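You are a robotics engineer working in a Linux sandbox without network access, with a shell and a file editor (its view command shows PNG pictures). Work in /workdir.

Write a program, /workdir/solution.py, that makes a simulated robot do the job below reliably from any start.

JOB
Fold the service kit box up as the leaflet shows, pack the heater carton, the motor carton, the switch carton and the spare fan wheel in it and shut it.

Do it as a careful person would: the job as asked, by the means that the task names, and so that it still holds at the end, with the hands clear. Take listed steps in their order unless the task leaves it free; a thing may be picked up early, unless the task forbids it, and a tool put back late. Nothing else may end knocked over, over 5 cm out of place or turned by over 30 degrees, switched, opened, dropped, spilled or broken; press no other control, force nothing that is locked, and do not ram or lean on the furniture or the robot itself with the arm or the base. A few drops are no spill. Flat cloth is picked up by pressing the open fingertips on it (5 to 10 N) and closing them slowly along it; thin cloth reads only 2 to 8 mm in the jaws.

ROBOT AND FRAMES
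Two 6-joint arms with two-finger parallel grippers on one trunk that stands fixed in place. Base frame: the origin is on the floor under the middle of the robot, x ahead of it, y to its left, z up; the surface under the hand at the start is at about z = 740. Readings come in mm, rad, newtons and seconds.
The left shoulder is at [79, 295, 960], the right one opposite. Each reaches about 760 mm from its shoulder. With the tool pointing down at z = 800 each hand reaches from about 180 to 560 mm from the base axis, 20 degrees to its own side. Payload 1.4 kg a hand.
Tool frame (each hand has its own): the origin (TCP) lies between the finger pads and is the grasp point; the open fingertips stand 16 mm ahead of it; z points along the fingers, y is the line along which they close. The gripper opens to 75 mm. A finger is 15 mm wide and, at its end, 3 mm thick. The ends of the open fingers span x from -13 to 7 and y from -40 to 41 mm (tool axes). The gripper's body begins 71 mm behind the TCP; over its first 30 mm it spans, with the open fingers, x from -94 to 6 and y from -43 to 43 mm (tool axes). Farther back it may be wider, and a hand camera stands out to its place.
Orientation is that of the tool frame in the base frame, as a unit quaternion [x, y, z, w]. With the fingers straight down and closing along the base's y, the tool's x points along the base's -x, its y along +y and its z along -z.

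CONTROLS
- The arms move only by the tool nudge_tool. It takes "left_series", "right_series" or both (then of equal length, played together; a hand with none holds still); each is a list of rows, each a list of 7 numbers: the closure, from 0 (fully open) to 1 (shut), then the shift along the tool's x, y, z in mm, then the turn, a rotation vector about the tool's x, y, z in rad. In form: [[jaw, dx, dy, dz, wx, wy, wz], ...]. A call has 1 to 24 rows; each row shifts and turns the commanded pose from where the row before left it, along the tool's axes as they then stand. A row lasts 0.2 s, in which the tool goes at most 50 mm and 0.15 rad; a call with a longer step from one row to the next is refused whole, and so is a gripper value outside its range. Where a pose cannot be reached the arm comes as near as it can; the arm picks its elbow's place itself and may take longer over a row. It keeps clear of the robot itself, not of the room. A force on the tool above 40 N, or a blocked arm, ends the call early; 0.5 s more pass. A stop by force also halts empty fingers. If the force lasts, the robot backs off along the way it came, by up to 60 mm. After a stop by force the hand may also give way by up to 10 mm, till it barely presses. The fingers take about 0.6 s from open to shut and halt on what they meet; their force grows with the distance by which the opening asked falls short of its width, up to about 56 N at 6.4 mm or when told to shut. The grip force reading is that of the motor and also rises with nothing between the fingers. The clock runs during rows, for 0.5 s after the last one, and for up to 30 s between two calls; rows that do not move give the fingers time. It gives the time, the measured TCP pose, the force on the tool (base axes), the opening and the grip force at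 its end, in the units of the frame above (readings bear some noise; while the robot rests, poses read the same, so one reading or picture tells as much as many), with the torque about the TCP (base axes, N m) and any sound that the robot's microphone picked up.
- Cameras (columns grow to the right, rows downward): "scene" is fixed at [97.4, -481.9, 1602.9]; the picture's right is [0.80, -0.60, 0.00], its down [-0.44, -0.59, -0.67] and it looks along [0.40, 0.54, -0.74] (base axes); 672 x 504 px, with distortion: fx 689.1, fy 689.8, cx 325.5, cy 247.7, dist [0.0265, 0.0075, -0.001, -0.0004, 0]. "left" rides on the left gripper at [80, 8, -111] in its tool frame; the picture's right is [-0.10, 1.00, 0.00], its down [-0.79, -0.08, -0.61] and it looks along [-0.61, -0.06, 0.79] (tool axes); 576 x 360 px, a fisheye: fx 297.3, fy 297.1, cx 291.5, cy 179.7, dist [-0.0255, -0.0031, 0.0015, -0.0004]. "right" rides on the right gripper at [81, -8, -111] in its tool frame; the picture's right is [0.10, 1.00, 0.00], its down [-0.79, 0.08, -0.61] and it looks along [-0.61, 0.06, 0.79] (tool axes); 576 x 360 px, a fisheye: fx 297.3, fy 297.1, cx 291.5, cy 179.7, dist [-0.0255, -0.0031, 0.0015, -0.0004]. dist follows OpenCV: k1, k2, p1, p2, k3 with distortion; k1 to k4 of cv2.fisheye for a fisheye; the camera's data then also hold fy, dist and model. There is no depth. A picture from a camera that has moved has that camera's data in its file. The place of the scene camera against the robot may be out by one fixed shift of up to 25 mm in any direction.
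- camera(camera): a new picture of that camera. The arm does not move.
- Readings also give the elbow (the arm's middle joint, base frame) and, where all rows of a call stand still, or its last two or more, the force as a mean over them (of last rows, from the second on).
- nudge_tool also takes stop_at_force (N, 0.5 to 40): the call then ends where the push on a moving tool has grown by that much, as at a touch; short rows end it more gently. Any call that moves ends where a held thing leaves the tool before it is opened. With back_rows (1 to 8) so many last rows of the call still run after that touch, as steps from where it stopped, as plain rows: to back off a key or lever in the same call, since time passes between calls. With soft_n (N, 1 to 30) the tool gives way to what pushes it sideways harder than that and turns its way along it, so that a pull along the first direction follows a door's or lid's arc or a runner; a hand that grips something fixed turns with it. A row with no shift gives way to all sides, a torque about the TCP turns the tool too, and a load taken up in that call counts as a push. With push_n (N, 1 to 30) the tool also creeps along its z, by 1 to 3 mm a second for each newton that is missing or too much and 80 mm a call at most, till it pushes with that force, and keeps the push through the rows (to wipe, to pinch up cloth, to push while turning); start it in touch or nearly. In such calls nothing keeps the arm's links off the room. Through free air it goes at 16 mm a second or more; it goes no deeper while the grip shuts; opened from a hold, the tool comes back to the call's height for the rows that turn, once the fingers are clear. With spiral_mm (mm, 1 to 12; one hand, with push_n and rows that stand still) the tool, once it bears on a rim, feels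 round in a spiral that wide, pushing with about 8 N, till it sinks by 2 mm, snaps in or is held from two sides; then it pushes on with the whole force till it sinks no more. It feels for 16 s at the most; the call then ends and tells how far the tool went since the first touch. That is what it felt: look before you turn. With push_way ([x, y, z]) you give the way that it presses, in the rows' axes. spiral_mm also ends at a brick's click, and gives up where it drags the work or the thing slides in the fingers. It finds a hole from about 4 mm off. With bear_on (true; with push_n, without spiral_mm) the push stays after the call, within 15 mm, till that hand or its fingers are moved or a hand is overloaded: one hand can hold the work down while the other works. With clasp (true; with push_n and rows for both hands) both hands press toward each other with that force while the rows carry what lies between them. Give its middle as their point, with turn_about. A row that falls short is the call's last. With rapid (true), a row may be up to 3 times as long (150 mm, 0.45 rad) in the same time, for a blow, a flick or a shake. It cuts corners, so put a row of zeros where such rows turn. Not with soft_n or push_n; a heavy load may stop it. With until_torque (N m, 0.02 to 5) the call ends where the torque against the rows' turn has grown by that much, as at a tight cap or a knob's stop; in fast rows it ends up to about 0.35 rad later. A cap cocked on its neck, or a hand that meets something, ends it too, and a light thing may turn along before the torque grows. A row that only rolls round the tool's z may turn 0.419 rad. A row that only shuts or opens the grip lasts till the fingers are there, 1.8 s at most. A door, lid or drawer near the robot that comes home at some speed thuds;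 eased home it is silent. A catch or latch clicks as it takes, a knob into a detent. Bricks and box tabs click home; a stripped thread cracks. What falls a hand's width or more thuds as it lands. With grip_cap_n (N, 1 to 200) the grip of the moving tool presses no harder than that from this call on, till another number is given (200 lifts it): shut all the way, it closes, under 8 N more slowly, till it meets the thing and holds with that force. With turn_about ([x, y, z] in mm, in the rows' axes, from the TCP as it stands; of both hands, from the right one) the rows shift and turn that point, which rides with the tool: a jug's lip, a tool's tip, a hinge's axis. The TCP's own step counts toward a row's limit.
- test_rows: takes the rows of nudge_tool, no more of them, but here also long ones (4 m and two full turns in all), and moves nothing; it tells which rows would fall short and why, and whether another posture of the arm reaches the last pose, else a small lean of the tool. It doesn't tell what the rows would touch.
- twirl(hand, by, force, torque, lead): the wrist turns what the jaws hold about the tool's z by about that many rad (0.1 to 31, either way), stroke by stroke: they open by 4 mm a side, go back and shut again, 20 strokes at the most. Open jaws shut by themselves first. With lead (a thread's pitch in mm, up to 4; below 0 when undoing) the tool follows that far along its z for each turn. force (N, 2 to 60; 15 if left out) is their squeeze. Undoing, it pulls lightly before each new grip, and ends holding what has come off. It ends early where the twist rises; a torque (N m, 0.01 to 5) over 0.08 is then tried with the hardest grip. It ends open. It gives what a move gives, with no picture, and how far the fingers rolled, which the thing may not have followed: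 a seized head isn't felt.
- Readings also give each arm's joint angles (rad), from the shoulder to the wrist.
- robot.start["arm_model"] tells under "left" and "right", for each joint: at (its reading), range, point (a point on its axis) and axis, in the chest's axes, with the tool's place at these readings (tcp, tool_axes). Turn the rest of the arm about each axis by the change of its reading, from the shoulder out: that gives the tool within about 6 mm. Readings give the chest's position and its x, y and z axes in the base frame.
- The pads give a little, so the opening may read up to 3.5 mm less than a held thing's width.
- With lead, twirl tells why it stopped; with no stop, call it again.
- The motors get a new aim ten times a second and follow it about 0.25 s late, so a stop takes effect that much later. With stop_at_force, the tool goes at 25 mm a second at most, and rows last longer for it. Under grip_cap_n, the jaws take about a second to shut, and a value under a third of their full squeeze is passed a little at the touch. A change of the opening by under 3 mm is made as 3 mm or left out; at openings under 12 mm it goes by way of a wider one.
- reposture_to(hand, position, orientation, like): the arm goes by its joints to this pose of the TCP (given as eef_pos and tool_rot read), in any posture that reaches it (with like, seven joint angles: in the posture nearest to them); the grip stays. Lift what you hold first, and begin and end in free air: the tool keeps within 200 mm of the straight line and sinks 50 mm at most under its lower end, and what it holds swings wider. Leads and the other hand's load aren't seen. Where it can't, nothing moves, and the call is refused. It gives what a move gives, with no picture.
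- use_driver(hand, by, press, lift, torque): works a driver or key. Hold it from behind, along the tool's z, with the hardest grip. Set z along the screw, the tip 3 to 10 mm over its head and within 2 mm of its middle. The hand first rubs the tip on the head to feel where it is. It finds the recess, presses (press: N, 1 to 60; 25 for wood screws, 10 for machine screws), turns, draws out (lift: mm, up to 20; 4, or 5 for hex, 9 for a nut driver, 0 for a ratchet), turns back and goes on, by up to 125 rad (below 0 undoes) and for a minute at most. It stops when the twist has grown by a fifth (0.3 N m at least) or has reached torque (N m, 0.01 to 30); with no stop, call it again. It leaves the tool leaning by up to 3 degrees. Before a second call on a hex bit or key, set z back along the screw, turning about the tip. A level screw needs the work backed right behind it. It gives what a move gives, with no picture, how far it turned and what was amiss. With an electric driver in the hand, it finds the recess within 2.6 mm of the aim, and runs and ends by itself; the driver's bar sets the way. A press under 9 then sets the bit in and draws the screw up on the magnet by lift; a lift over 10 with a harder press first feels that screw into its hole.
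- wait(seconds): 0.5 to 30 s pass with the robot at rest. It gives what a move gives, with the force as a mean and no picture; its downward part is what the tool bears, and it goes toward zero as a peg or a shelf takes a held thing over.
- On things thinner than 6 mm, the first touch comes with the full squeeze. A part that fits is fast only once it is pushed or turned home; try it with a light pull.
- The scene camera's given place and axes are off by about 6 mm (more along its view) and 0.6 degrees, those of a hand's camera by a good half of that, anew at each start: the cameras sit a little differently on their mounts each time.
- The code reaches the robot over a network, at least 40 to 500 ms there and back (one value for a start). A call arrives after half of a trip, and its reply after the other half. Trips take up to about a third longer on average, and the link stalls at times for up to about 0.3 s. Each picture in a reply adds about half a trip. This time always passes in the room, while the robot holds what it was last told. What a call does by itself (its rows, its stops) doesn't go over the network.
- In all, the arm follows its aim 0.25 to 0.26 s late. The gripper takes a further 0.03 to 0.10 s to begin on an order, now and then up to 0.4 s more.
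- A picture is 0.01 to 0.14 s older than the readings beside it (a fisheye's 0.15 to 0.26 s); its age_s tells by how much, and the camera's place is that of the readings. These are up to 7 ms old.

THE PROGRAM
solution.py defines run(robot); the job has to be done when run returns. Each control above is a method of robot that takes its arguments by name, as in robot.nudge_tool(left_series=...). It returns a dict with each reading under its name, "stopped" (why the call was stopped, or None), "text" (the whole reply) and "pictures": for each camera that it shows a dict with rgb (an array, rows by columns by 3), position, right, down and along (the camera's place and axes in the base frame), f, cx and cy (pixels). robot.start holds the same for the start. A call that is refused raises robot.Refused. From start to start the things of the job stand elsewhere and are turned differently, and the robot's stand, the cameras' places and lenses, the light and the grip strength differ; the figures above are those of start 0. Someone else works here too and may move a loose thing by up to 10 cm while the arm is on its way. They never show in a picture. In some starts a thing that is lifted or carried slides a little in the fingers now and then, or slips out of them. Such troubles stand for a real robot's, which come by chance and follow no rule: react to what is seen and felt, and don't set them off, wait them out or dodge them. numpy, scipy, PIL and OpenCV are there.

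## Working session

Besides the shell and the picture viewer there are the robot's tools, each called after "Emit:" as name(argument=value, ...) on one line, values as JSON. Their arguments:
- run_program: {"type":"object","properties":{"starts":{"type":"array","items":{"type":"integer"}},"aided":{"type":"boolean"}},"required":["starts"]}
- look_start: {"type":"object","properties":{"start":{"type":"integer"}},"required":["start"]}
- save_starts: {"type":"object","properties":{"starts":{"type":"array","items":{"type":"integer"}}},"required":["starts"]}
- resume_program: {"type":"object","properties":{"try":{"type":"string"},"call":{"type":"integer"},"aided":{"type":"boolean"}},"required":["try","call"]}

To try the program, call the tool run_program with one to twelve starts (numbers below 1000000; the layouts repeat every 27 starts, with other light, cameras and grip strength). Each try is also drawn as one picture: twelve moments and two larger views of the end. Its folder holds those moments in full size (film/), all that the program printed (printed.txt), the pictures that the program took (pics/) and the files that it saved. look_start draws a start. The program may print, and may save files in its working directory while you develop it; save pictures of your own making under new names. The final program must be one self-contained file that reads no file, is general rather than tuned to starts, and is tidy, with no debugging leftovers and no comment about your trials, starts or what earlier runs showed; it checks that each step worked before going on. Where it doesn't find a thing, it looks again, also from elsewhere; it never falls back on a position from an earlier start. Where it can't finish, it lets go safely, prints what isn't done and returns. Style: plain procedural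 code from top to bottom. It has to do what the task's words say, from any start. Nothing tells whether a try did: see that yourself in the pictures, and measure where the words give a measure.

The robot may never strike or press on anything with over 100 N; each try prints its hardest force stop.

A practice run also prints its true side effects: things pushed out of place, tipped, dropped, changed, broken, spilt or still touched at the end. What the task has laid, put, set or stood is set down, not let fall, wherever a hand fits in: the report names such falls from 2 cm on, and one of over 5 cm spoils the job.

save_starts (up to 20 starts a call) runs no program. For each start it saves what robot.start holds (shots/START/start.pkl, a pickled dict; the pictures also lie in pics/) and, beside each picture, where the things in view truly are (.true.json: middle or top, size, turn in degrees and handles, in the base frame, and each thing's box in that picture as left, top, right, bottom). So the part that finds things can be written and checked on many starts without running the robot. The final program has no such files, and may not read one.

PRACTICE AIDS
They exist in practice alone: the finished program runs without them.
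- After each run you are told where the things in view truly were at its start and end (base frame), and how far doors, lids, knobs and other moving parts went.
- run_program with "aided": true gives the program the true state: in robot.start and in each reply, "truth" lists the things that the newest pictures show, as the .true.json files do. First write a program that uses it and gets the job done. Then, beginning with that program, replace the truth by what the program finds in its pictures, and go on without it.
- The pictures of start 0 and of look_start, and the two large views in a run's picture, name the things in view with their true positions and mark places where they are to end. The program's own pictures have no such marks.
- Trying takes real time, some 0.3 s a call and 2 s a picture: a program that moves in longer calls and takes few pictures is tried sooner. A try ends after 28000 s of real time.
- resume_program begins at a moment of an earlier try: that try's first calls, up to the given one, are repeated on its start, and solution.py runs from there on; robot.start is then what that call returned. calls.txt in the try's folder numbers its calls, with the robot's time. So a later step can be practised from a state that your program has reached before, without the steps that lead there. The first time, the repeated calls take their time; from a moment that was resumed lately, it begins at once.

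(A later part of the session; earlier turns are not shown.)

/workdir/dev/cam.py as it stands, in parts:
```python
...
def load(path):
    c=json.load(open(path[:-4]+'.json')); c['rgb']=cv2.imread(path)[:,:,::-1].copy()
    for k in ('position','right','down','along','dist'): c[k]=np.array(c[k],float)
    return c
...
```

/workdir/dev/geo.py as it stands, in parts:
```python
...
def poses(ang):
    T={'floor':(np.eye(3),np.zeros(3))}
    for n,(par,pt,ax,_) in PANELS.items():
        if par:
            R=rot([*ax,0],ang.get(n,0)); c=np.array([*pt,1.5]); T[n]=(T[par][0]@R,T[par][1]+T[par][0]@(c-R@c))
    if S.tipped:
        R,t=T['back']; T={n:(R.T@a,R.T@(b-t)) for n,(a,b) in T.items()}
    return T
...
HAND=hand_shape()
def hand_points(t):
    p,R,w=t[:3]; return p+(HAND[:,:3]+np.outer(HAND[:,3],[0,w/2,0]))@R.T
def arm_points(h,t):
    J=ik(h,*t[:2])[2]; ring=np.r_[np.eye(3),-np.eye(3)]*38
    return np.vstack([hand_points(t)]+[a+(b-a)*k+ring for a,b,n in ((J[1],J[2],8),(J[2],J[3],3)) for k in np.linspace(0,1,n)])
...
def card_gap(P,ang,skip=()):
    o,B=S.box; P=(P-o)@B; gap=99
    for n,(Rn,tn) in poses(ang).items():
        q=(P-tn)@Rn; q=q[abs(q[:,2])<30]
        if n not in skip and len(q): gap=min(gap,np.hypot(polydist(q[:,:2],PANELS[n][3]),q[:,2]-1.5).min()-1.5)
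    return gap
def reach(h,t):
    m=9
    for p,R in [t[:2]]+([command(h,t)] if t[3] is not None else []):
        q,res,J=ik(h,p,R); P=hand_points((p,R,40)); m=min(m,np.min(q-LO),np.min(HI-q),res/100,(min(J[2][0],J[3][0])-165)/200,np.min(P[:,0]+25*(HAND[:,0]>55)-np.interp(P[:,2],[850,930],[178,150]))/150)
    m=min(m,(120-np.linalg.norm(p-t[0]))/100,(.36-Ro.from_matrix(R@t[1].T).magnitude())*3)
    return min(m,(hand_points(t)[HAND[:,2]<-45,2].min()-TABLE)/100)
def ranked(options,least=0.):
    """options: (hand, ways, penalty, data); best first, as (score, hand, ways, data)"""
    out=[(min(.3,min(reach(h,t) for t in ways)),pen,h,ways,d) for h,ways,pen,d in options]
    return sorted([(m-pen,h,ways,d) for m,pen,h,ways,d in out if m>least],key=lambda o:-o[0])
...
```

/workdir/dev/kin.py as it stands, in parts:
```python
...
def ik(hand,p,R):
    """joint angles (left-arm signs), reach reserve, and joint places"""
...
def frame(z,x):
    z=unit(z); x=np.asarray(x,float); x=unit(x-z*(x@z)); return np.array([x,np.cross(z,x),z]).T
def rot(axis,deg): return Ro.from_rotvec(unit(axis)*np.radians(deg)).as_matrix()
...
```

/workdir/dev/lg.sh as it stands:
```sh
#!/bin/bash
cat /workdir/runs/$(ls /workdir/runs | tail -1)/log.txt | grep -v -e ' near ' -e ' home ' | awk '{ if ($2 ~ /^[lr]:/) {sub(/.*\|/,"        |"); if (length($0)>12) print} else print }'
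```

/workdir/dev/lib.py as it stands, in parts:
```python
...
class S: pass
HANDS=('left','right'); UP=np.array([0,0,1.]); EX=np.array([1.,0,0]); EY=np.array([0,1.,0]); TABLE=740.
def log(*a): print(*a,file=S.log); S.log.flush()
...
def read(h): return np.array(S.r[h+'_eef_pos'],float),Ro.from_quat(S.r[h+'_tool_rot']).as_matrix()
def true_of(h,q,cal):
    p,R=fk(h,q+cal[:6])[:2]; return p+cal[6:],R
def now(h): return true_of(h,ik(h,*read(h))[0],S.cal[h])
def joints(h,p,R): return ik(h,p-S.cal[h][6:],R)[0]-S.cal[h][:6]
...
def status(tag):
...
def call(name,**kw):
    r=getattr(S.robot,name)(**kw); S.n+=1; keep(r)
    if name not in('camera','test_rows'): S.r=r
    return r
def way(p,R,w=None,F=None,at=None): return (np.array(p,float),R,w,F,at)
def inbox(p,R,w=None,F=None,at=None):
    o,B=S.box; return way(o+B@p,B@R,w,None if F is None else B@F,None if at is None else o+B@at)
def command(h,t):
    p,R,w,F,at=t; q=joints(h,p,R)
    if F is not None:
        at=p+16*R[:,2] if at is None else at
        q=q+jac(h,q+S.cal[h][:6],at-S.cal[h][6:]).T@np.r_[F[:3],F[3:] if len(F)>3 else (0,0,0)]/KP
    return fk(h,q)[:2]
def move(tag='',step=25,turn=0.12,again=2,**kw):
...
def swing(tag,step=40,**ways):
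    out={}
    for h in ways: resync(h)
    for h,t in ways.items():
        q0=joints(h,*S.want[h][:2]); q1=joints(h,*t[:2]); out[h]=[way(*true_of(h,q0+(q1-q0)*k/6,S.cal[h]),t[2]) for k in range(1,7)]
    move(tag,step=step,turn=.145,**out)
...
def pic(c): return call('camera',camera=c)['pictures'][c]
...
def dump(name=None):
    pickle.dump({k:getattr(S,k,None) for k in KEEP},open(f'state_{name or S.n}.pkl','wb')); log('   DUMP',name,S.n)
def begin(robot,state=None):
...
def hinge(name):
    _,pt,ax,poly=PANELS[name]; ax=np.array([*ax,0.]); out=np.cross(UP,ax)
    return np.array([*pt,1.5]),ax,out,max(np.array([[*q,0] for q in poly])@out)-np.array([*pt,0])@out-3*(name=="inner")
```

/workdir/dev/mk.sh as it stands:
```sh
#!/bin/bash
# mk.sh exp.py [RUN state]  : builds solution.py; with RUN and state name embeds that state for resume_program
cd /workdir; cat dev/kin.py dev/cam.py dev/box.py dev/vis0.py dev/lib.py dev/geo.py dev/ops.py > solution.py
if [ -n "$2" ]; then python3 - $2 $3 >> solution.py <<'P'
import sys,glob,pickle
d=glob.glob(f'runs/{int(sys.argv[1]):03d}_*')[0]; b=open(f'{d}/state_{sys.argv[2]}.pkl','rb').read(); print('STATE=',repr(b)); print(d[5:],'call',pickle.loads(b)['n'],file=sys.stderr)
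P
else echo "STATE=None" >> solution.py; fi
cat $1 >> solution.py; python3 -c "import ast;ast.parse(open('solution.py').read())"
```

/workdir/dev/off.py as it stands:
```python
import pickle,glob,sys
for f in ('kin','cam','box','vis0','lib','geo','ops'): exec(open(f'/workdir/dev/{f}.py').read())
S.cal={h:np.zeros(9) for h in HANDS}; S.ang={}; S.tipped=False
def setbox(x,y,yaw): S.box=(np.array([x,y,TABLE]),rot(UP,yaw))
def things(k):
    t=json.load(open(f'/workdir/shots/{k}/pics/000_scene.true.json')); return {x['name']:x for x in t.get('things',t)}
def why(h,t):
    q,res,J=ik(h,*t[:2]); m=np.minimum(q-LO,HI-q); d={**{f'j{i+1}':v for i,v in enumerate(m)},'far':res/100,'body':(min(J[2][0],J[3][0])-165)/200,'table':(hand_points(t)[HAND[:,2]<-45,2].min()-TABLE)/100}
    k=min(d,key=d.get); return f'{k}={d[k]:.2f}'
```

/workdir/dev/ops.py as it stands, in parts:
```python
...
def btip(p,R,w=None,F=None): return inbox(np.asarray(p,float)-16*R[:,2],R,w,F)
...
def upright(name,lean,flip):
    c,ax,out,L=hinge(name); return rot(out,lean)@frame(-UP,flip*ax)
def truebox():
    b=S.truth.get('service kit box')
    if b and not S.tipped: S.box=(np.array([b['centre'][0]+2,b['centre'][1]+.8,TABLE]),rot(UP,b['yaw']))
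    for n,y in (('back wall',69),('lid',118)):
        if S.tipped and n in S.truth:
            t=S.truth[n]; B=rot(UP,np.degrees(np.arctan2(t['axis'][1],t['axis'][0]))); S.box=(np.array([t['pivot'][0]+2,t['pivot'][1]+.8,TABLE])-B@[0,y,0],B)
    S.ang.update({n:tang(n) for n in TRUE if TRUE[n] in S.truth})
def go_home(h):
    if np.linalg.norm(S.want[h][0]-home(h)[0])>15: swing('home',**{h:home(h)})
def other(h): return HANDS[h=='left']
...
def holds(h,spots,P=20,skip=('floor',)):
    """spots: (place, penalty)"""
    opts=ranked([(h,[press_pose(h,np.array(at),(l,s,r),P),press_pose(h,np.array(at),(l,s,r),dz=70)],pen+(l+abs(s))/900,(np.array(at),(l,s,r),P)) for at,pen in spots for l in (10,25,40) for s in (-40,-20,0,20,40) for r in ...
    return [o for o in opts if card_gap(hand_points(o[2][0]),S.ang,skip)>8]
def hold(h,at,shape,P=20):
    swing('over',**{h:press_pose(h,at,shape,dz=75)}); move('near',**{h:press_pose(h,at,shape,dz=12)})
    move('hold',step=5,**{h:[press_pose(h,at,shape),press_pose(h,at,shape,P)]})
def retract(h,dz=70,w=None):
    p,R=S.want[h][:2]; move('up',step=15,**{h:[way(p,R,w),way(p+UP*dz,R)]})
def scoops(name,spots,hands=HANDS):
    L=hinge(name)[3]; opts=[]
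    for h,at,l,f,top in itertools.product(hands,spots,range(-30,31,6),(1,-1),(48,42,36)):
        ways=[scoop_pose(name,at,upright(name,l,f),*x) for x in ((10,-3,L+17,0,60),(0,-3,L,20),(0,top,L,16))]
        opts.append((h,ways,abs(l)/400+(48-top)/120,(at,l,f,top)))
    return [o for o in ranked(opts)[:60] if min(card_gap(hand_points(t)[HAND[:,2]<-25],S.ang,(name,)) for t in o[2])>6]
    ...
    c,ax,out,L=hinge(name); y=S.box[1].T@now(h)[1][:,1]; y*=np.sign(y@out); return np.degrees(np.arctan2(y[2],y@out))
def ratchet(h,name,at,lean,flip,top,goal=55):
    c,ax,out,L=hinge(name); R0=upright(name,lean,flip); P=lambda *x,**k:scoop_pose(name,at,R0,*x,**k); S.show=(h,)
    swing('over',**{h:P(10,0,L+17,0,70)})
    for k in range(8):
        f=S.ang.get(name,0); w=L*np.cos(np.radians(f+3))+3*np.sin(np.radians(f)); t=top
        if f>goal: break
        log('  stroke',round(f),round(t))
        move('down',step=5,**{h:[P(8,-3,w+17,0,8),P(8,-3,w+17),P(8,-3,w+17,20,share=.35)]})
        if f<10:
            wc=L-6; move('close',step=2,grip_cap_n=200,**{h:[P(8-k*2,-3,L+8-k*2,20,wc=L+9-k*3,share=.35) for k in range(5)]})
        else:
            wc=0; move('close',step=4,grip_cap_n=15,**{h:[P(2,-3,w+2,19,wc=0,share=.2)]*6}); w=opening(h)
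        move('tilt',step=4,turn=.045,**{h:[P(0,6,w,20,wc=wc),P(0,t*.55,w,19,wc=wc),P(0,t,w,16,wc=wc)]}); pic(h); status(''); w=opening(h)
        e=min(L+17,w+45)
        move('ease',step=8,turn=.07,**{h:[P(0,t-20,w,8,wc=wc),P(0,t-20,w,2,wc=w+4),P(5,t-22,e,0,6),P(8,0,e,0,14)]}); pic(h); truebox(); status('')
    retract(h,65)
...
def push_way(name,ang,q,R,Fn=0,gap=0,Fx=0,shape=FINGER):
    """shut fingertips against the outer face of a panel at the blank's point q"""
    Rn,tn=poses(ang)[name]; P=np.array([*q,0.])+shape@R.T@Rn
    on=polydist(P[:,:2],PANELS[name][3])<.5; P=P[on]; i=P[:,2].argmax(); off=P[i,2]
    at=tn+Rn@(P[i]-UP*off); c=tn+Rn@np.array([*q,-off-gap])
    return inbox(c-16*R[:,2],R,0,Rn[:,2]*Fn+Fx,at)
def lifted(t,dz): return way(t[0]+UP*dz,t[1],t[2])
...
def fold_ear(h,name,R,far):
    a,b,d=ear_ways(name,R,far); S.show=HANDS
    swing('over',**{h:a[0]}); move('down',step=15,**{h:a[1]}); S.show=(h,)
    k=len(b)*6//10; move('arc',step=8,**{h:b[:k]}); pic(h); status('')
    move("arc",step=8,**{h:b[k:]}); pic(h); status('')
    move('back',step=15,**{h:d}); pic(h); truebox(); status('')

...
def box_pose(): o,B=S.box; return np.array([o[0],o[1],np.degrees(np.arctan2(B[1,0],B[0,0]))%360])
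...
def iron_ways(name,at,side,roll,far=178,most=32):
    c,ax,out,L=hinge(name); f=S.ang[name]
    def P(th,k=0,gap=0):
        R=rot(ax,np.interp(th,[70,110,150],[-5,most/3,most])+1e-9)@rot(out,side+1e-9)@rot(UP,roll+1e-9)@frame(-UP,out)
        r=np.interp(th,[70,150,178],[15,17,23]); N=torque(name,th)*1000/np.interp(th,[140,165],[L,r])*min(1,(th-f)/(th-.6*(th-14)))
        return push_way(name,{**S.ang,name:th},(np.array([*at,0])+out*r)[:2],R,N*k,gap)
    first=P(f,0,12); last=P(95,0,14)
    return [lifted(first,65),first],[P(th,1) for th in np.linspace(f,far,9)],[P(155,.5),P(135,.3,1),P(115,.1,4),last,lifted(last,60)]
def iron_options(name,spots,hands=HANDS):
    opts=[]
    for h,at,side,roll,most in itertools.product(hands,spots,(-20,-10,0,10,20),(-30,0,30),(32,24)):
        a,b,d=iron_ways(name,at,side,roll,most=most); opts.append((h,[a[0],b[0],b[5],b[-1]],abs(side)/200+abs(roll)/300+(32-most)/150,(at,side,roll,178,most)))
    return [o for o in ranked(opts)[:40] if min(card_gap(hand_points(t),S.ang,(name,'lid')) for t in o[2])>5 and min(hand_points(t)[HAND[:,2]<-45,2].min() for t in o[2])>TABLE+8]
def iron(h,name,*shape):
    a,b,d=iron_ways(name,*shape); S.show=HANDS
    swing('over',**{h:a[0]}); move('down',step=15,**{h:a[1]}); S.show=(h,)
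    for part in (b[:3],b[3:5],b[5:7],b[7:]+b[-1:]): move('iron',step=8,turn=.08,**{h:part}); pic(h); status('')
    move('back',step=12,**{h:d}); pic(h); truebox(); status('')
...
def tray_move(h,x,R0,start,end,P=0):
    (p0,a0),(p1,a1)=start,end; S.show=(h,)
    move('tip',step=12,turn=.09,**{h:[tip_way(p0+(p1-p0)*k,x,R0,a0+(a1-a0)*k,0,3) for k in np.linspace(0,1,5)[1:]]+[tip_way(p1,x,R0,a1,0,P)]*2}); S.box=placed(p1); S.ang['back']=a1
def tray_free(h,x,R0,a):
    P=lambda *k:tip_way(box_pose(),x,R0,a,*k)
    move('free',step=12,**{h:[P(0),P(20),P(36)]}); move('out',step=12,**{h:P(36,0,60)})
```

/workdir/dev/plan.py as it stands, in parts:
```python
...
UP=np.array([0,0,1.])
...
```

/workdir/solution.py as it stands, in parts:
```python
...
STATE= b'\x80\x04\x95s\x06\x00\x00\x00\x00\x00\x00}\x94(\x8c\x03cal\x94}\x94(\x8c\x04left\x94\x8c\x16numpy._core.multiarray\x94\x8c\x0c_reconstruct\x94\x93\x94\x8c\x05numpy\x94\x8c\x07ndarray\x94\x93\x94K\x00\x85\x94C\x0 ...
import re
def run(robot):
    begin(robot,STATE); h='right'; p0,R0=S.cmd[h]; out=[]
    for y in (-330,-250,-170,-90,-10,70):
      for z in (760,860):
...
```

```bash
cd /workdir; cat > dev/e1.py <<'E'
SP={'wingL':[(-82,196)],'wingR':[(82,196)],'flap':[(0,246),(35,246),(-35,246)]}
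def run(robot):
    begin(robot,STATE); go_home('right'); F='left'; x=0; R0=upright('inner',-34,-1); A=np.array([520,-10,142.]); Bp=np.array([400,40,178.])
    for n in ('wingL','wingR'):
        if n=='wingR': go_home('right'); tray_move(F,x,R0,(box_pose(),32),(A,32),10); pic('scene'); truebox()
        o=iron_options(n,SP[n],['right'])[0]; log('iron',n,o[0],o[3]); iron(o[1],n,*o[3]); log(box_pose()); dump(n)
    go_home('right'); tray_move(F,x,R0,(box_pose(),32),(Bp,32),6); pic('scene'); truebox()
    n='flap'; o=scoops(n,SP[n],['right'])[0]; log(n,o[1],o[3]); ratchet(o[1],n,*o[3]); go_home('right'); dump('flap')
    tray_move(F,x,R0,(box_pose(),32),(Bp,0),0); tray_free(F,x,R0,0); go_home(F); S.tipped=False; pic('scene'); truebox(); status(''); dump('open')
E
dev/mk.sh dev/e1.py 54 held
```

```text
054_start5 call 392
```

Emit:
resume_program(try="054_start5", call=392, aided=true)

```text
start 5: the program crashed; ended at 852 s after 5 calls; force stops 0; side effects: svc box front is still touched; svc box inner is still touched; svc box left dust is still touched; picture: runs/056_start5/film.png
truly, at the start (base frame, mm): service kit box middle [423.0, 6.0, 741.0], turned 172.0 degrees; heater carton middle [442.0, 275.0, 753.0], turned 2.0 degrees; service kit box inside top [422.0, 4.0, 743.0], turned 172.0 degrees; motor carton middle [692.0, 149.0, 753.0], turned -20.0 degrees; switch carton middle [465.0, -357.0, 751.0], turned -180.0 degrees; spare fan wheel middle [513.0, -282.0, 748.0], turned -163.0 degrees; service kit box right side middle [312.0, 20.0, 741.0], turned to 0.0 degrees (shut 90.0, open 0.0); service kit box right front ear middle [325.0, 114.0, 741.0], turned to -0.0 degrees (shut 90.0, open 0.0); service kit box right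 lid wing middle [299.0, -165.0, 741.0], turned to 0.0 degrees (shut 90.0, open 0.0); service kit box right back ear middle [300.0, -72.0, 741.0], turned to 0.0 degrees (shut 90.0, open 0.0); service kit box lid middle [399.0, -175.0, 741.0], turned to -0.0 degrees (shut 90.0, open 0.0); service kit box back wall middle [410.0, -87.0, 741.0], turned to -0.0 degrees (shut 90.0, open 0.0); service kit box front wall middle [435.0, 99.0, 741.0], turned to -0.0 degrees (shut 90.0, open 0.0); service kit box wall top middle [439.0, 126.0, 741.0], turned to -0.0 degrees (shut 90.0, open 0.0); service kit box lid flap middle [388.0, -258.0, 741.0], turned to 0.0 degrees (shut 90.0, open 0.0); service kit box inner wall middle [442.0, 153.0, 741.0], turned to -0.0 degrees (shut 90.0, open 0.0)
truly, at the end (base frame, mm): service kit box middle [430.0, 22.0, 776.0], turned 150.0 degrees; heater carton middle [446.0, 262.0, 753.0], turned 4.0 degrees; service kit box inside top [429.0, 20.0, 777.0], turned 150.0 degrees; motor carton middle [692.0, 149.0, 753.0], turned -20.0 degrees; switch carton middle [465.0, -357.0, 751.0], turned -180.0 degrees; spare fan wheel middle [513.0, -282.0, 748.0], turned -163.0 degrees; service kit box inner wall middle [451.0, 57.0, 830.0], turned to 106.5 degrees (shut 90.0, open 0.0); service kit box wall top middle [446.0, 49.0, 852.0], turned to 73.7 degrees (shut 90.0, open 0.0); service kit box front wall middle [454.0, 63.0, 832.0], turned to 90.5 degrees (shut 90.0, open 0.0); service kit box left lid wing middle [402.0, -164.0, 757.0], turned to 133.5 degrees (shut 90.0, open 0.0); service kit box left front ear middle [502.0, 31.0, 831.0], turned to 90.0 degrees (shut 90.0, open 0.0); service kit box lid middle [343.0, -127.0, 744.0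], turned to 2.3 degrees (shut 90.0, open 0.0); service kit box right side middle [349.0, 55.0, 797.0], turned to 88.5 degrees (shut 90.0, open 0.0); service kit box lid flap middle [301.0, -200.0, 748.0], turned to 0.5 degrees (shut 90.0, open 0.0); service kit box left side middle [499.0, -33.0, 797.0], turned to 88.5 degrees (shut 90.0, open 0.0); service kit box left back ear middle [445.0, -71.0, 763.0], turned to 82.4 degrees (shut 90.0, open 0.0)
truly, parts that move: service kit box right side turns from 90 (shut) to 0 (open) degrees: 0 at the start, 0 to 88.6 on the way, 88.5 at the end; service kit box right front ear turns from 90 (shut) to 0 (open) degrees: -0 at the start, -0 to -0 on the way, -0 at the end; service kit box right lid wing turns from 90 (shut) to 0 (open) degrees: 0 at the start, 0 to 65.8 on the way, 65.8 at the end; service kit box right back ear turns from 90 (shut) to 0 (open) degrees: 0 at the start, 0 to 82.6 on the way, 82.6 at the end; service kit box lid turns from 90 (shut) to 0 (open) degrees: -0 at the start, -0 to 3.5 on the way, 2.3 at the end; service kit box back wall turns from 90 (shut) to 0 (open) degrees: -0 at the start, -0 to 31 on the way, 31 at the end; service kit box front wall turns from 90 (shut) to 0 (open) degrees: -0 at the start, -0 to 90.5 on the way, 90.5 at the end; service kit box wall top turns from 90 (shut) to 0 (open) degrees: -0 at the start, -0 to 73.9 on the way, 73.7 at the end
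Traceback (most recent call last):
  File "solution.py", line 615, in run
    o=iron_options(n,SP[n],['right'])[0]; log('iron',n,o[0],o[3]); iron(o[1],n,*o[3]); log(box_pose()); dump(n)
                                                                   ~~~~^^^^^^^^^^^^^^
  File "solution.py", line 598, in iron
    for part in (b[:3],b[3:5],b[5:7],b[7:]+b[-1:]): move('iron',step=8,turn=.08,**{h:part}); pic(h); status('')
                                                    ~~~~^^^^^^^^^^^^^^^^^^^^^^^^^^^^^^^^^^^
  File "solution.py", line 227, in move
    if not again or not r['stopped']: dump(); raise RuntimeError('stopped')
                                              ^^^^^^^^^^^^^^^^^^^^^^^^^^^^^
RuntimeError: stopped
```

```bash
cd /workdir; dev/lg.sh | grep -v -e ' over ' -e ' up ' -e ' down ' -e ' hold ' -e '| err' -e resync | cut -c1-150
```

```text
iron wingL 0.18716251502997464 ((-82, 196), 0, -30, 178, 32)
#395 iron r:[-90,197,20] e[6,2,-6] F[-3,-1,2] o0 g46 |  llw=121
#397 iron r:[-79,199,19] e[0,4,-7] F[-4,-3,-1] o0 g46 |  llw=133 l=2
      >> right hand out of reach, approached as far as the arm can: row 3 (row 3: the arm would meet the other arm; short by 7.0 mm and 0.052 rad)
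   DUMP None 397
```

```bash
cd /workdir; cat > /tmp/a.py <<'E'
exec(open('/workdir/dev/off.py').read())
S.log=sys.stdout
for f in ('runs/056_start5/state_397.pkl','runs/051_start5/state_390.pkl'):
  for k,v in pickle.load(open(f,'rb')).items(): setattr(S,k,v)
  A={h:arm_points(h,(*S.cmd[h],9)) for h in HANDS}
  d,i=cKDTree(A['left']).query(A['right']); n=len(HAND)
  for j in np.argsort(d)[:4]: print(round(d[j]),'right',HAND[j].round() if j<n else j-n,'left',HAND[i[j]].round() if i[j]<n else i[j]-n)
  for h in HANDS: print(h,S.cmd[h][0].round(),S.cmd[h][1].T.round(2).tolist(),np.round(ik(h,*S.cmd[h])[2]).tolist())
E
python3 /tmp/a.py; ls runs/056_start5/film
```

```text
56 right 55 left [ -73.  -21. -195.    0.]
57 right [ -73.  -21. -195.    0.] left 64
58 right 43 left [ -73.  -21. -195.    0.]
58 right 49 left [ -73.  -21. -195.    0.]
left [415.  86. 807.] [[-0.58, 0.77, -0.25], [0.57, 0.61, 0.56], [0.59, 0.18, -0.79]] [[74.0, 286.0, 960.0], [184.0, 178.0, 1175.0], [325.0, 39.0, 1019.0], [343.0, 21.0, 949.0]]
right [ 383. -177.  767.] [[0.52, -0.81, 0.28], [-0.83, -0.55, -0.07], [0.21, -0.2, -0.96]] [[76.0, -288.0, 960.0], [192.0, -205.0, 1182.0], [321.0, -111.0, 987.0], [325.0, -108.0, 913.0]]
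81 right 27 left [ -94.  -46. -101.    0.]
83 right 33 left [-94. -46. -71.   0.]
85 right 23 left [ -94.  -46. -101.    0.]
87 right 29 left [-94. -46. -71.   0.]
left [ 253. -147.  842.] [[-0.78, 0.03, -0.63], [0.02, 1.0, 0.02], [0.63, 0.0, -0.78]] [[65.0, 281.0, 960.0], [116.0, 99.0, 1144.0], [180.0, -134.0, 1072.0], [184.0, -149.0, 999.0]]
right [ 394. -175.  715.] [[-0.25, -0.94, -0.23], [-0.96, 0.21, 0.18], [-0.13, 0.26, -0.96]] [[79.0, -294.0, 960.0], [262.0, -232.0, 1139.0], [428.0, -176.0, 958.0], [426.0, -177.0, 884.0]]
00_824s.png
01_824s.png
02_824s.png
03_843s.png
04_843s.png
05_843s.png
06_843s.png
07_843s.png
08_843s.png
09_852s.png
10_852s.png
11_852s.png
```

```bash
cd /workdir; python3 - <<'E'
import glob,cv2
f=sorted(glob.glob('runs/056_start5/film/*')); print(f[-3:]); im=cv2.imread(f[-1]); print(im.shape); cv2.imwrite('v/s.png',im)
E
```

```text
['runs/056_start5/film/09_852s.png', 'runs/056_start5/film/10_852s.png', 'runs/056_start5/film/11_852s.png']
(400, 640, 3)
```

View /workdir/v/s.png

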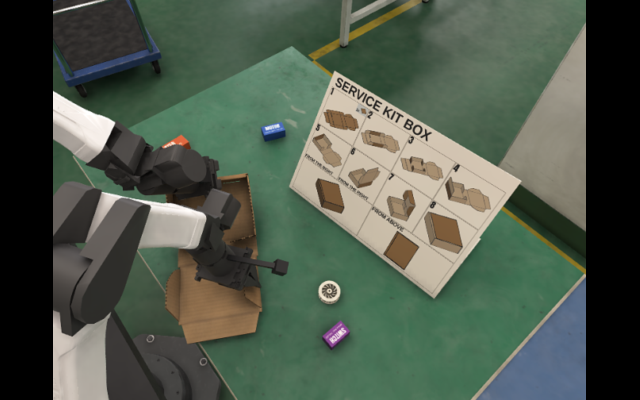

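```bash
cd /workdir
python3 - <<'E'
s=open('dev/lib.py').read()
s=s.replace("if not again or not r['stopped']: dump(); raise RuntimeError('stopped')","if not r['stopped']:\n                for h in ways: S.cmd[h]=read(h); S.want[h]=way(*now(h)); S.dirty.add(h)\n                return\n            if not again: dump(); raise RuntimeError('stopped')")
s+='''
def passable(*jobs):
    """jobs: (hand, ways), done one after the other"""
    rows={h:[] for h in HANDS}; cur=dict(S.cmd)
    for h,ways in jobs:
        q0=joints(h,*S.want[h][:2]); q1=joints(h,*ways[0][:2])
        for p,R in [command(h,way(*true_of(h,q0+(q1-q0)*k,S.cal[h]))) for k in (.33,.66)]+[command(h,t) for t in ways]:
            rows[h].append([.5,*map(float,cur[h][1].T@(p-cur[h][0])),*map(float,Ro.from_matrix(cur[h][1].T@R).as_rotvec())]); rows[other(h)].append([.5]+[0.]*6); cur[h]=(p,R)
    text=call('test_rows',**{h+'_series':rows[h] for h in HANDS})['text']
    if 'fall short' in text: log('     no:',text[:150])
    return 'fall short' not in text
def choose(options):
    return next((o for o in options[:12] if passable(o[1:3])),options[0])
'''
open('dev/lib.py','w').write(s)
s=open('dev/ops.py').read()
s+='''def twist_way(name,at,R0,th,w,P=0,r=22,back=0):
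    c,ax,out,L=hinge(name); c=np.array([*at,1.5]); T=rot(ax,th-90+1e-9); R=T@R0
    return inbox(c+T@UP*r-(16+back)*R[:,2],R,w,-UP*P,c)
def twist_options(name,spots,hands=HANDS):
    opts=[]
    for h,at,l,f,far in itertools.product(hands,spots,range(-24,25,8),(1,-1),(155,148,140)):
        P=lambda *a,**k:twist_way(name,at,upright(name,l,f),*a,**k)
        opts.append((h,[P(80,40,back=60),P(80,40),P(120,3,4),P(far,3,4)],abs(l)/200+(155-far)/60,(at,upright(name,l,f),far)))
    return [o for o in ranked(opts)[:60] if min(card_gap(hand_points(t),S.ang,(name,'lid','back','flap')) for t in o[2])>-1]
def twist(h,name,at,R0,far):
    P=lambda *a,**k:twist_way(name,at,R0,*a,**k); S.show=(h,); f=S.ang[name]
    swing('over',**{h:P(f+8,40,back=60)}); move('down',step=12,**{h:P(f+8,40)}); move('grip',grip_cap_n=25,**{h:[P(f+8,0)]*5})
    move('twist',step=12,turn=.09,**{h:[P(105,0,4),P(130,0,5),P(far,0,6),P(far,0,6)]}); pic(h); status('')
    move('back',step=12,turn=.1,**{h:[P(130,0,4),P(90,0,2),P(90,34),P(90,34)]}); move('out',step=12,**{h:P(90,34,back=60)}); pic(h); truebox(); status('')
'''
open('dev/ops.py','w').write(s)
E
cat > dev/e1.py <<'E'
SP={'wingL':[(-82,196)],'wingR':[(82,196),(82,210)],'flap':[(0,246),(35,246),(-35,246)]}
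def run(robot):
    begin(robot,STATE); go_home('right'); F='left'; x=0; R0=upright('inner',-34,-1); A=np.array([490,20,152.]); Bp=np.array([410,40,178.])
    tray_move(F,x,R0,(box_pose(),32),(A,30),6); pic('scene'); truebox()
    n='wingR'; o=choose(twist_options(n,SP[n],['right'])); log('twist',n,o[0],o[3][2]); twist(o[1],n,*o[3]); log(box_pose()); dump(n)
    go_home('right'); tray_move(F,x,R0,(box_pose(),30),(Bp,30),6); pic('scene'); truebox()
    n='flap'; o=choose(scoops(n,SP[n],['right'])); log(n,o[1],o[3]); ratchet(o[1],n,*o[3]); go_home('right'); dump('flap')
    tray_move(F,x,R0,(box_pose(),30),(Bp,0),0); tray_free(F,x,R0,0); go_home(F); S.tipped=False; pic('scene'); truebox(); status(''); dump('open')
E
dev/mk.sh dev/e1.py 54 held
```

```text
054_start5 call 392
```

Emit:
resume_program(try="054_start5", call=392, aided=true)

```text
start 5: the program ran to its end; ended at 947 s after 56 calls; force stops 0; side effects: none; picture: runs/057_start5/film.png
truly, at the start (base frame, mm): service kit box middle [423.0, 6.0, 741.0], turned 172.0 degrees; heater carton middle [442.0, 275.0, 753.0], turned 2.0 degrees; service kit box inside top [422.0, 4.0, 743.0], turned 172.0 degrees; motor carton middle [692.0, 149.0, 753.0], turned -20.0 degrees; switch carton middle [465.0, -357.0, 751.0], turned -180.0 degrees; spare fan wheel middle [513.0, -282.0, 748.0], turned -163.0 degrees; service kit box right side middle [312.0, 20.0, 741.0], turned to 0.0 degrees (shut 90.0, open 0.0); service kit box right front ear middle [325.0, 114.0, 741.0], turned to -0.0 degrees (shut 90.0, open 0.0); service kit box right lid wing middle [299.0, -165.0, 741.0], turned to 0.0 degrees (shut 90.0, open 0.0); service kit box right back ear middle [300.0, -72.0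, 741.0], turned to 0.0 degrees (shut 90.0, open 0.0); service kit box lid middle [399.0, -175.0, 741.0], turned to -0.0 degrees (shut 90.0, open 0.0); service kit box back wall middle [410.0, -87.0, 741.0], turned to -0.0 degrees (shut 90.0, open 0.0); service kit box front wall middle [435.0, 99.0, 741.0], turned to -0.0 degrees (shut 90.0, open 0.0); service kit box wall top middle [439.0, 126.0, 741.0], turned to -0.0 degrees (shut 90.0, open 0.0); service kit box lid flap middle [388.0, -258.0, 741.0], turned to 0.0 degrees (shut 90.0, open 0.0); service kit box inner wall middle [442.0, 153.0, 741.0], turned to -0.0 degrees (shut 90.0, open 0.0)
truly, at the end (base frame, mm): service kit box middle [389.0, 42.0, 741.0], turned -175.0 degrees; heater carton middle [446.0, 262.0, 753.0], turned 4.0 degrees; service kit box inside top [389.0, 41.0, 743.0], turned -175.0 degrees; motor carton middle [692.0, 149.0, 753.0], turned -20.0 degrees; switch carton middle [465.0, -357.0, 751.0], turned -180.0 degrees; spare fan wheel middle [513.0, -282.0, 748.0], turned -163.0 degrees; service kit box lid flap middle [409.0, -176.0, 852.0], turned to 65.4 degrees (shut 90.0, open 0.0); service kit box right lid wing middle [318.0, -125.0, 816.0], turned to 79.2 degrees (shut 90.0, open 0.0); service kit box wall top middle [380.0, 140.0, 784.0], turned to 45.6 degrees (shut 90.0, open 0.0); service kit box lid middle [404.0, -124.0, 799.0], turned to 1.0 degrees (shut 90.0, open 0.0); service kit box inner wall middle [382.0, 116.0, 793.0], turned to 67.9 degrees (shut 90.0, open 0.0); service kit box front wall middle [381.0, 126.0, 761.0], turned to 53.4 degrees (shut 90.0, open 0.0); service kit box right front ear middle [323.0, 105.0, 769.0], turned to 83.5 degrees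 (shut 90.0, open 0.0); service kit box left front ear middle [442.0, 116.0, 769.0], turned to 83.5 degrees (shut 90.0, open 0.0); service kit box left lid wing middle [490.0, -109.0, 816.0], turned to 74.8 degrees (shut 90.0, open 0.0); service kit box right side middle [300.0, 34.0, 766.0], turned to 84.7 degrees (shut 90.0, open 0.0)
truly, parts that move: service kit box right side turns from 90 (shut) to 0 (open) degrees: 0 at the start, 0 to 88.5 on the way, 84.7 at the end; service kit box right front ear turns from 90 (shut) to 0 (open) degrees: -0 at the start, -0 to 90 on the way, 83.5 at the end; service kit box right lid wing turns from 90 (shut) to 0 (open) degrees: 0 at the start, 0 to 147.7 on the way, 79.2 at the end; service kit box right back ear turns from 90 (shut) to 0 (open) degrees: 0 at the start, 0 to 83 on the way, 79.2 at the end; service kit box lid turns from 90 (shut) to 0 (open) degrees: -0 at the start, -0.1 to 3.5 on the way, 1 at the end; service kit box back wall turns from 90 (shut) to 0 (open) degrees: -0 at the start, -0 to 32.7 on the way, 30 at the end; service kit box front wall turns from 90 (shut) to 0 (open) degrees: -0 at the start, -0 to 90.5 on the way, 53.4 at the end; service kit box wall top turns from 90 (shut) to 0 (open) degrees: -0 at the start, -0 to 73.7 on the way, 45.6 at the end
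```

```bash
cd /workdir; dev/lg.sh | grep -v -e ' over ' -e ' up ' -e ' down ' -e ' hold ' -e '| err' -e resync | cut -c1-150
```

```text
#393 tip l:[-44,-50,85] e[5,3,-4] F[5,-1,6] o9 g36 | 476 9 774 y150 t28 iwl=107 wt=73
twist wingR -0.02078023661128478 148
#398 grip r:[87,196,23] e[-1,0,1] F[0,0,-1] o3 g21 | 475 9 774 y150 t28 rlw=73
#399 twist r:[69,201,8] e[6,5,-5] F[6,2,7] o2 g26 | 476 10 774 y151 t28 rlw=148
#401 back r:[83,197,22] e[1,1,-1] F[0,2,0] o35 g0 | 477 10 774 y151 t28 rlw=79 rbe=83
#402 out r:[83,214,79] e[1,2,-2] F[1,0,-2] o35 g0 |  
[482.90692563  17.61433735 150.61098853]
   DUMP wingR 403
#405 tip l:[95,-18,87] e[4,-3,-2] F[1,0,5] o9 g35 | 407 33 774 y177 t28 
     no: right hand would fall short: row 5 (row 5: the arm would meet the other arm; short by 12.0 mm and 0.157 rad; no clear posture reaches the las
     no: right hand would fall short: row 5 (row 5: the arm would meet the other arm; short by 26.0 mm and 0.314 rad; no clear posture reaches the las
     no: right hand would fall short: row 5 (row 5: the arm would meet the other arm; short by 17.0 mm and 0.244 rad; no clear posture reaches the las
     no: right hand would fall short: row 5 (row 5: the arm would meet the other arm; short by 26.0 mm and 0.279 rad; no clear posture reaches the las
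     no: right hand would fall short: row 5 (row 5: the arm would meet the other arm; short by 30.0 mm and 0.314 rad; no clear posture reaches the las
     no: right hand would fall short: row 5 (row 5: the arm would meet the other arm; short by 3.0 mm and 0.035 rad; no clear posture reaches the last
flap right ((0, 246), 0, 1, 42)
  stroke 0 42
#416 close r:[0,268,0] e[0,2,-2] F[-1,0,19] o39 g15 |  lf=1
#417 tilt r:[2,268,24] e[2,6,7] F[-4,-3,-1] o33 g4 | 408 33 775 y177 t28 iwl=108 wt=72 lf=18 STOP stopped in row 17 (right hand): the held thing left 
#418 tilt+ r:[-2,263,15] e[-2,2,-1] F[0,-4,17] o33 g0 | 408 33 774 y178 t28 lf=14 llw=75
#420 ease r:[-2,263,9] e[-2,-3,-8] F[-2,0,0] o57 g0 |  
  stroke 14 42
#423 close r:[-6,264,-1] e[-5,0,-3] F[0,0,21] o44 g11 |  
#424 tilt r:[-6,262,16] e[-6,-1,-2] F[4,0,17] o36 g13 |  lf=59
#426 ease r:[-2,263,9] e[-2,-3,-8] F[4,0,0] o57 g0 |  lf=27
  stroke 27 42
#429 close r:[-4,262,-1] e[-3,-1,-3] F[1,0,20] o43 g10 | 407 32 774 y178 t28 
#430 tilt r:[-4,259,15] e[-5,-2,-2] F[3,-1,16] o32 g12 |  lf=75
#432 ease r:[-2,262,8] e[-2,-4,-9] F[-4,-2,-3] o57 g0 |  lf=36
  stroke 36 42
#435 close r:[-5,259,-1] e[-5,-2,-3] F[3,0,20] o34 g8 |  lf=43
#436 tilt r:[-7,246,4] e[-7,-11,-9] F[3,1,15] o3 g21 |  lf=123
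#438 ease r:[-3,258,8] e[-3,-3,-9] F[-3,-1,-1] o47 g0 |  lf=65
   DUMP flap 442
#443 tip l:[4,-67,24] e[4,-2,-2] F[0,1,3] o9 g35 | 405 41 742 y178 t0 iwl=110 wt=70
#444 free l:[2,-65,25] e[1,1,-1] F[-1,1,0] o36 g0 | 406 44 741 y177 t0 iwl=87 wt=59 fwl=87 rfe=89 lfe=89 rs=88 ls=88 rbe=81 lbe=81
#445 out l:[34,-67,72] e[1,-1,-3] F[-2,0,-2] o36 g0 | 389 42 744 y-175 t2 iwl=68 wt=46 fwl=54 rfe=84 lfe=84 rs=85 ls=85 rbe=79 lbe=78 bwl=29
   DUMP open 448
```

```bash
cd /workdir
grep -e click -e 'wt=' runs/049_start5/log.txt | cut -c1-140 | head -8
python3 - <<'E'
s=open('dev/ops.py').read()
s+='''def wing_way(name,E,th,lean,w,back=0,F=None):
    s=1 if name[-1]=='R' else -1; Rn,tn=poses({**S.ang,'back':E,name:th})[name]; c,k=np.cos(np.radians(lean)),np.sin(np.radians(lean))
    R=Rn@frame([-s*k,-c,0],[-s*c,k,0]); p=tn+Rn@[s*111,211,1.5]
    return inbox(p-(16+back)*R[:,2],R,w,F)
def wing_options(name,hands=HANDS,far=162):
    opts=[]; E0=S.ang['back']
    for h,lean,E in itertools.product(hands,(25,15,35),(35,45,55,65,75)):
        ways=[wing_way(name,E0,S.ang[name],lean,50,50),wing_way(name,E0,S.ang[name],lean,50)]+[wing_way(name,E,th,lean,3) for th in (20,70,115,far)]
        opts.append((h,ways,abs(lean-25)/150+abs(E-45)/600,(lean,E,far)))
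    return ranked(opts)
def fold_wing(h,name,lean,E,far):
    P=lambda E,th,*a:wing_way(name,E,th,lean,*a); S.show=(h,); E0=S.ang['back']; f=S.ang[name]
    swing('over',**{h:P(E0,f,55,50)}); move('down',step=12,**{h:P(E0,f,55)}); move('grip',grip_cap_n=200,**{h:[P(E0,f,0)]*4}); pic(h); status('')
    for a,b in ((f,80),(80,130),(130,far)): move('twist',step=12,turn=.12,**{h:[P(E,th,0) for th in np.linspace(a,b,4)[1:]]}); pic(h); status('')
    move('back',step=12,turn=.12,**{h:[P(E,140,0),P(E,115,0),P(E,92,0),P(E0+5,88,0),P(E0+5,88,16),P(E0+5,88,16)]}); move('out',step=12,**{h:P(E0+5,88,16,65)}); pic(h); truebox(); status('')
'''
open('dev/ops.py','w').write(s)
E
cat > /tmp/a.py <<'E'
exec(open('/workdir/dev/off.py').read())
S.log=sys.stdout; S.ang={'back':33,'sideR':89,'sideL':89,'fearR':90,'fearL':90,'bearR':82,'bearL':82,'front':90,'top':89,'inner':90,'wingL':0,'wingR':0,'flap':0}
for yaw in (165,180,195,210):
  for x,y in ((400,100),(400,40),(400,-20),(450,40),(450,100),(360,60)):
    setbox(x,y,yaw); r=[]
    for n in ('wingL','wingR'):
        W=wing_options(n,['right']); r.append(f'{W[0][0]:.2f}{W[0][3][:2]}' if W else '-')
    print(yaw,x,y,*r,end=' | ')
  print()
E
python3 /tmp/a.py
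```

```text
#296 heel l:[53,-67,21] e[-5,-2,4] F[2,-3,17] o12 g4 | 407 30 741 y-169 t0 iwl=118 wt=56
#298 heel l:[54,-68,17] e[-3,-3,0] F[0,0,27] o12 g3 |  iwl=106 fwl=90 wt=70 rs=88 ls=88
#302 pump l:[55,-69,16] e[-3,-4,-1] F[2,-1,27] o13 g0 |  iwl=96 wt=84 rs=89 ls=89
      >> heard: click, click
      >> heard: click, click
#304 grip l:[53,-67,19] e[-4,-2,-3] F[0,-1,0] o9 g41 |  iwl=94 wt=87
#310 up l:[45,-149,96] e[3,0,-4] F[-1,1,0] o30 g0 | 392 96 742 y-177 t0 wt=85
165 400 100 0.19(15, 45) - | 165 400 40 0.05(15, 55) - | 165 400 -20 - - | 165 450 40 - - | 165 450 100 0.13(15, 35) - | 165 360 60 0.17(15, 65) - | 
180 400 100 - - | 180 400 40 - - | 180 400 -20 - - | 180 450 40 - - | 180 450 100 - - | 180 360 60 - - | 
195 400 100 - - | 195 400 40 - - | 195 400 -20 - - | 195 450 40 - - | 195 450 100 - - | 195 360 60 - - | 
210 400 100 - - | 210 400 40 - - | 210 400 -20 - - | 210 450 40 - - | 210 450 100 - - | 210 360 60 - - | 
```

```bash
cd /workdir; cat > /tmp/a.py <<'E'
exec(open('/workdir/dev/off.py').read())
S.log=sys.stdout; S.ang={'back':33,'sideR':89,'sideL':89,'fearR':90,'fearL':90,'bearR':82,'bearL':82,'front':90,'top':89,'inner':90,'wingL':0,'wingR':0,'flap':0}
def wo(name,h,far=160):
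    best=(-9,)
    for lean in (25,12,38):
        a=min(reach(h,w) for w in [wing_way(name,33,0,lean,50,45),wing_way(name,33,0,lean,50)])
        b,E=max((min(reach(h,wing_way(name,E,th,lean,3)) for th in (20,70,115,far)),E) for E in (35,50,65,80,90))
        best=max(best,(min(a,b),a,b,lean,E))
    return f'{best[1]:.2f},{best[2]:.2f}({best[3]},{best[4]})'
for yaw in (120,135,150,165,180):
  for x,y in ((480,100),(480,20),(520,60),(440,150),(520,-40)):
    setbox(x,y,yaw); print(yaw,x,y,wo('wingL','right'),wo('wingR','right'),end=' | ')
  print()
setbox(400,40,180)
for n in ('wingL','wingR'): print([why('right',wing_way(n,E,th,25,3)) for E,th in ((33,0),(60,20),(60,90),(60,160),(90,20),(90,90),(90,160))])
E
python3 /tmp/a.py
```

```text
120 480 100 0.36,0.45(25,50) -0.90,-0.07(12,65) | 120 480 20 0.41,0.45(38,50) -0.90,0.33(12,65) | 120 520 60 0.56,0.62(25,50) -0.63,0.16(12,50) | 120 440 150 0.32,0.18(38,50) -1.17,-0.33(12,65) | 120 520 -40 0.49,0.57(25,50) -0.63,0.54(12,65) | 
135 480 100 0.52,0.51(25,50) -0.78,0.25(12,65) | 135 480 20 0.58,0.47(12,65) -0.78,0.25(12,65) | 135 520 60 0.65,0.67(12,50) -0.52,0.42(12,65) | 135 440 150 0.59,0.34(25,50) -1.05,-0.02(12,65) | 135 520 -40 0.54,0.51(12,50) -0.52,0.46(12,65) | 
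150 480 100 0.57,0.51(12,50) -0.49,0.29(12,65) | 150 480 20 0.53,0.34(12,35) -0.49,0.28(12,65) | 150 520 60 0.54,0.41(12,35) -0.22,0.45(12,65) | 150 440 150 0.62,0.53(12,50) -0.75,0.02(12,65) | 150 520 -40 0.45,0.15(12,35) -0.30,0.45(12,65) | 
165 480 100 0.14,0.19(12,35) -0.12,0.38(12,65) | 165 480 20 -0.12,-0.03(12,35) -0.26,0.36(12,65) | 165 520 60 -0.36,-0.25(12,35) -0.09,0.34(12,50) | 165 440 150 0.54,0.34(12,35) -0.33,0.14(12,65) | 165 520 -40 -0.70,-0.46(12,35) -0.31,0.14(25,50) | 
180 480 100 -1.10,-0.89(12,35) -0.21,0.03(25,35) | 180 480 20 -1.22,-0.93(12,35) -0.30,-0.51(38,50) | 180 520 60 -1.55,-1.30(12,35) -0.43,-0.32(25,50) | 180 440 150 -0.66,-0.52(12,35) -0.11,0.10(25,50) | 180 520 -40 -1.74,-1.36(12,50) -0.63,-0.59(38,35) | 
['far=-0.78', 'far=-0.85', 'j4=0.13', 'j6=-0.06', 'far=-1.54', 'far=-0.96', 'j6=0.08']
['j6=-0.26', 'body=-0.03', 'j4=0.54', 'j4=0.18', 'body=0.08', 'j4=-0.44', 'j4=-0.47']
```

```bash
cd /workdir; cat > /tmp/a.py <<'E'
exec(open('/workdir/dev/off.py').read())
S.log=sys.stdout; S.ang={'back':33,'sideR':89,'sideL':89,'fearR':90,'fearL':90,'bearR':82,'bearL':82,'front':90,'top':89,'inner':90,'wingL':0,'wingR':0,'flap':0}
def start(name,E0,E,lean,back):
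    a=wing_way(name,E0,0,lean,50); R=wing_way(name,E,0,lean,50)[1]; return way(a[0]+16*a[1][:,2]-(16+back)*R[:,2],R,50)
def wo(name,h,far=160):
    best=(-9,)
    for lean in (25,12,0):
        a,Es=max((min(min(reach(h,start(name,33,Es,lean,b)) for b in (0,30)),.3)-(Es-33)/1000,Es) for Es in (33,48,63,78))
        b,E=max((min(.3,*(reach(h,wing_way(name,E,th,lean,3)) for th in (20,70,115,far))),E) for E in (35,50,65,80,90))
        best=max(best,(min(a,b)+lean/1000,a,b,lean,Es,E))
    return f'{best[1]:.2f},{best[2]:.2f}({best[3]},{best[4]},{best[5]})'
for yaw in (135,145,155,165,175):
  for x,y in ((480,140),(480,60),(510,100),(510,20)):
    setbox(x,y,yaw); print(yaw,x,y,wo('wingL','right'),wo('wingR','right'),end=' | ')
  print()
E
python3 /tmp/a.py
```

```text
135 480 140 0.30,0.30(25,33,50) -0.08,0.30(0,78,65) | 135 480 60 0.30,0.30(25,33,50) -0.08,0.30(0,78,65) | 135 510 100 0.30,0.30(25,33,50) 0.12,0.30(0,78,65) | 135 510 20 0.30,0.30(25,33,50) 0.12,0.30(0,78,65) | 
145 480 140 0.30,0.30(25,33,35) -0.01,0.30(0,78,65) | 145 480 60 0.30,0.30(25,33,50) -0.01,0.30(0,78,65) | 145 510 100 0.30,0.30(25,33,35) 0.19,0.30(0,78,65) | 145 510 20 0.30,0.30(25,33,35) 0.19,0.30(0,78,80) | 
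155 480 140 0.30,0.30(12,33,50) 0.13,0.30(0,78,65) | 155 480 60 0.30,0.30(12,33,50) 0.13,0.30(0,78,80) | 155 510 100 0.30,0.30(12,33,35) 0.19,0.29(12,78,65) | 155 510 20 0.30,0.20(12,33,35) 0.14,0.30(12,78,65) | 
165 480 140 0.24,0.20(12,33,35) 0.14,0.24(12,78,50) | 165 480 60 0.08,0.09(12,33,35) -0.02,0.30(12,78,65) | 165 510 100 0.30,0.01(0,33,50) 0.08,0.26(25,78,50) | 165 510 20 0.30,-0.19(0,33,50) -0.08,0.22(25,48,50) | 
175 480 140 0.10,-0.13(0,33,35) -0.01,0.16(25,33,35) | 175 480 60 -0.03,-0.31(0,33,50) -0.15,0.12(25,33,35) | 175 510 100 -0.25,-0.29(0,33,35) -0.06,0.12(25,33,35) | 175 510 20 -0.43,-0.46(0,33,50) -0.36,-0.03(25,33,35) | 
```

```bash
cd /workdir
python3 - <<'E'
s=open('dev/ops.py').read()
s=s[:s.index('def wing_way')]
s=s.replace("swing('over',**{h:P(10,0,L+17,0,70)})\n    for k in range(8):","swing('over',**{h:P(10,0,L+17,0,70+high)})\n    if high: move('down',step=10,**{h:[P(40,0,L+17,0,high+20),P(18,0,L+17,0,high/2),P(10,0,L+17,0,12)]})\n    for k in range(8):").replace("flip,top,goal=55):","flip,top,goal=55,high=0):")
s=s.replace("def P(th,k=0,gap=0):\n        R=rot(ax,np.interp","def P(th,k=0,gap=0,E=0):\n        R=rot(ax,np.interp").replace("push_way(name,{**S.ang,name:th},(np.array([*at,0])+out*r)[:2],R,N*k,gap)","push_way(name,{**S.ang,'back':E,'lid':0,name:th},(np.array([*at,0])+out*r)[:2],R,N*k,gap)")
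s=s.replace("""    first=P(f,0,12); last=P(95,0,14)
    return [lifted(first,65),first],""","""    E=S.ang['back']; first=P(f,0,12,E); last=P(95,0,14,8)
    return [lifted(first,65),first,P(f,0,0,E*.7),P(f,0,0,E*.35),P(f)],""").replace("move('down',step=15,**{h:a[1]}); S.show=(h,)\n    for part in (b[:3]","move('down',step=12,**{h:a[1:]}); S.show=(h,); pic(h); status('')\n    for part in (b[:3]")
s+='''def lid_way(be,ga,s,lean,side,roll,N=0,gap=0,x=0):
    R=rot(EX,-lean+1e-9)@rot(EY,side+1e-9)@rot(UP,roll+1e-9)@frame(-UP,EX)
    return push_way('lid',{**S.ang,'back':be,'lid':ga},(x,118+s),R,N,gap)
def lid_ways(*shape):
    E=S.ang['back']; P=lambda *a,**k:lid_way(*a[:4],*shape,*a[4:],**k); t=P(E,0,105,35,0,8); first=way(t[0]+S.box[1]@[0,45,0],*t[1:3])
    return [lifted(first,70),first,t],[P(50,6,105,32,1),P(65,18,100,26,1),P(76,20,70,24,2),P(88,25,48,22,3)],[P(90,35,44,18,3.5),P(90,45,44,15,4),P(90,55,46,12,4.5),P(90,65,52,8,4.5),P(90,73,62,4,4.5),P(90,82,75,0,4.5),P(90,90,90,0,8)]
def lid_options(h):
    opts=[]
    for side,roll in itertools.product((-20,-10,0,10,20),(0,180,-90,-45,-135)):
        a,b,c=lid_ways(side,roll); opts.append((h,[a[0],a[1],b[1],b[-1],c[2],c[-1]],abs(side)/200,(side,roll)))
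    return ranked(opts)
def stop_options(h):
    opts=[]
    for lean,side,roll in itertools.product((25,35),(-20,0,20),(0,180,90)):
        R=rot(EX,lean)@rot(EY,side+1e-9)@rot(UP,roll+1e-9)@frame(-UP,EX); P=lambda y,z,F=0:btip([0,-76-y,2+z],R,0,-UP*F)
        opts.append((h,[P(12,80),P(12,10),P(0,0,8)],abs(side)/200+(35-lean)/300,0))
    return ranked(opts)
'''
open('dev/ops.py','w').write(s)
E
cat > dev/e1.py <<'E'
SP={'wingL':[(-82,196)],'wingR':[(82,196),(82,210)],'flap':[(0,246),(35,246),(-35,246)]}
def run(robot):
    begin(robot,STATE); F,K='left','right'; S.tipped=False; go_home(K); pic('scene'); truebox(); S.ang['back']=28
    k=choose(holds(F,[((0,-15,3),0)])); hold(F,*k[3])
    n='flap'; S.ang['back']=0; o=choose(scoops(n,SP[n],[K])); log(n,o[1],o[3]); ratchet(K,n,*o[3],high=70); retract(K,50); pic(K); pic('scene'); truebox(); status(''); dump('flap_up')
    for n in ('flap','wingR'):
        o=choose(iron_options(n,SP[n],[K])); log('iron',n,o[0],o[3],S.ang['back']); iron(K,n,*o[3]); pic('scene'); truebox(); status(''); dump(n)
    retract(F,90); go_home(F); go_home(K); pic('scene'); truebox(); status(''); dump('open')
E
dev/mk.sh dev/e1.py 52 wingR
```

```text
052_start5 call 399
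```

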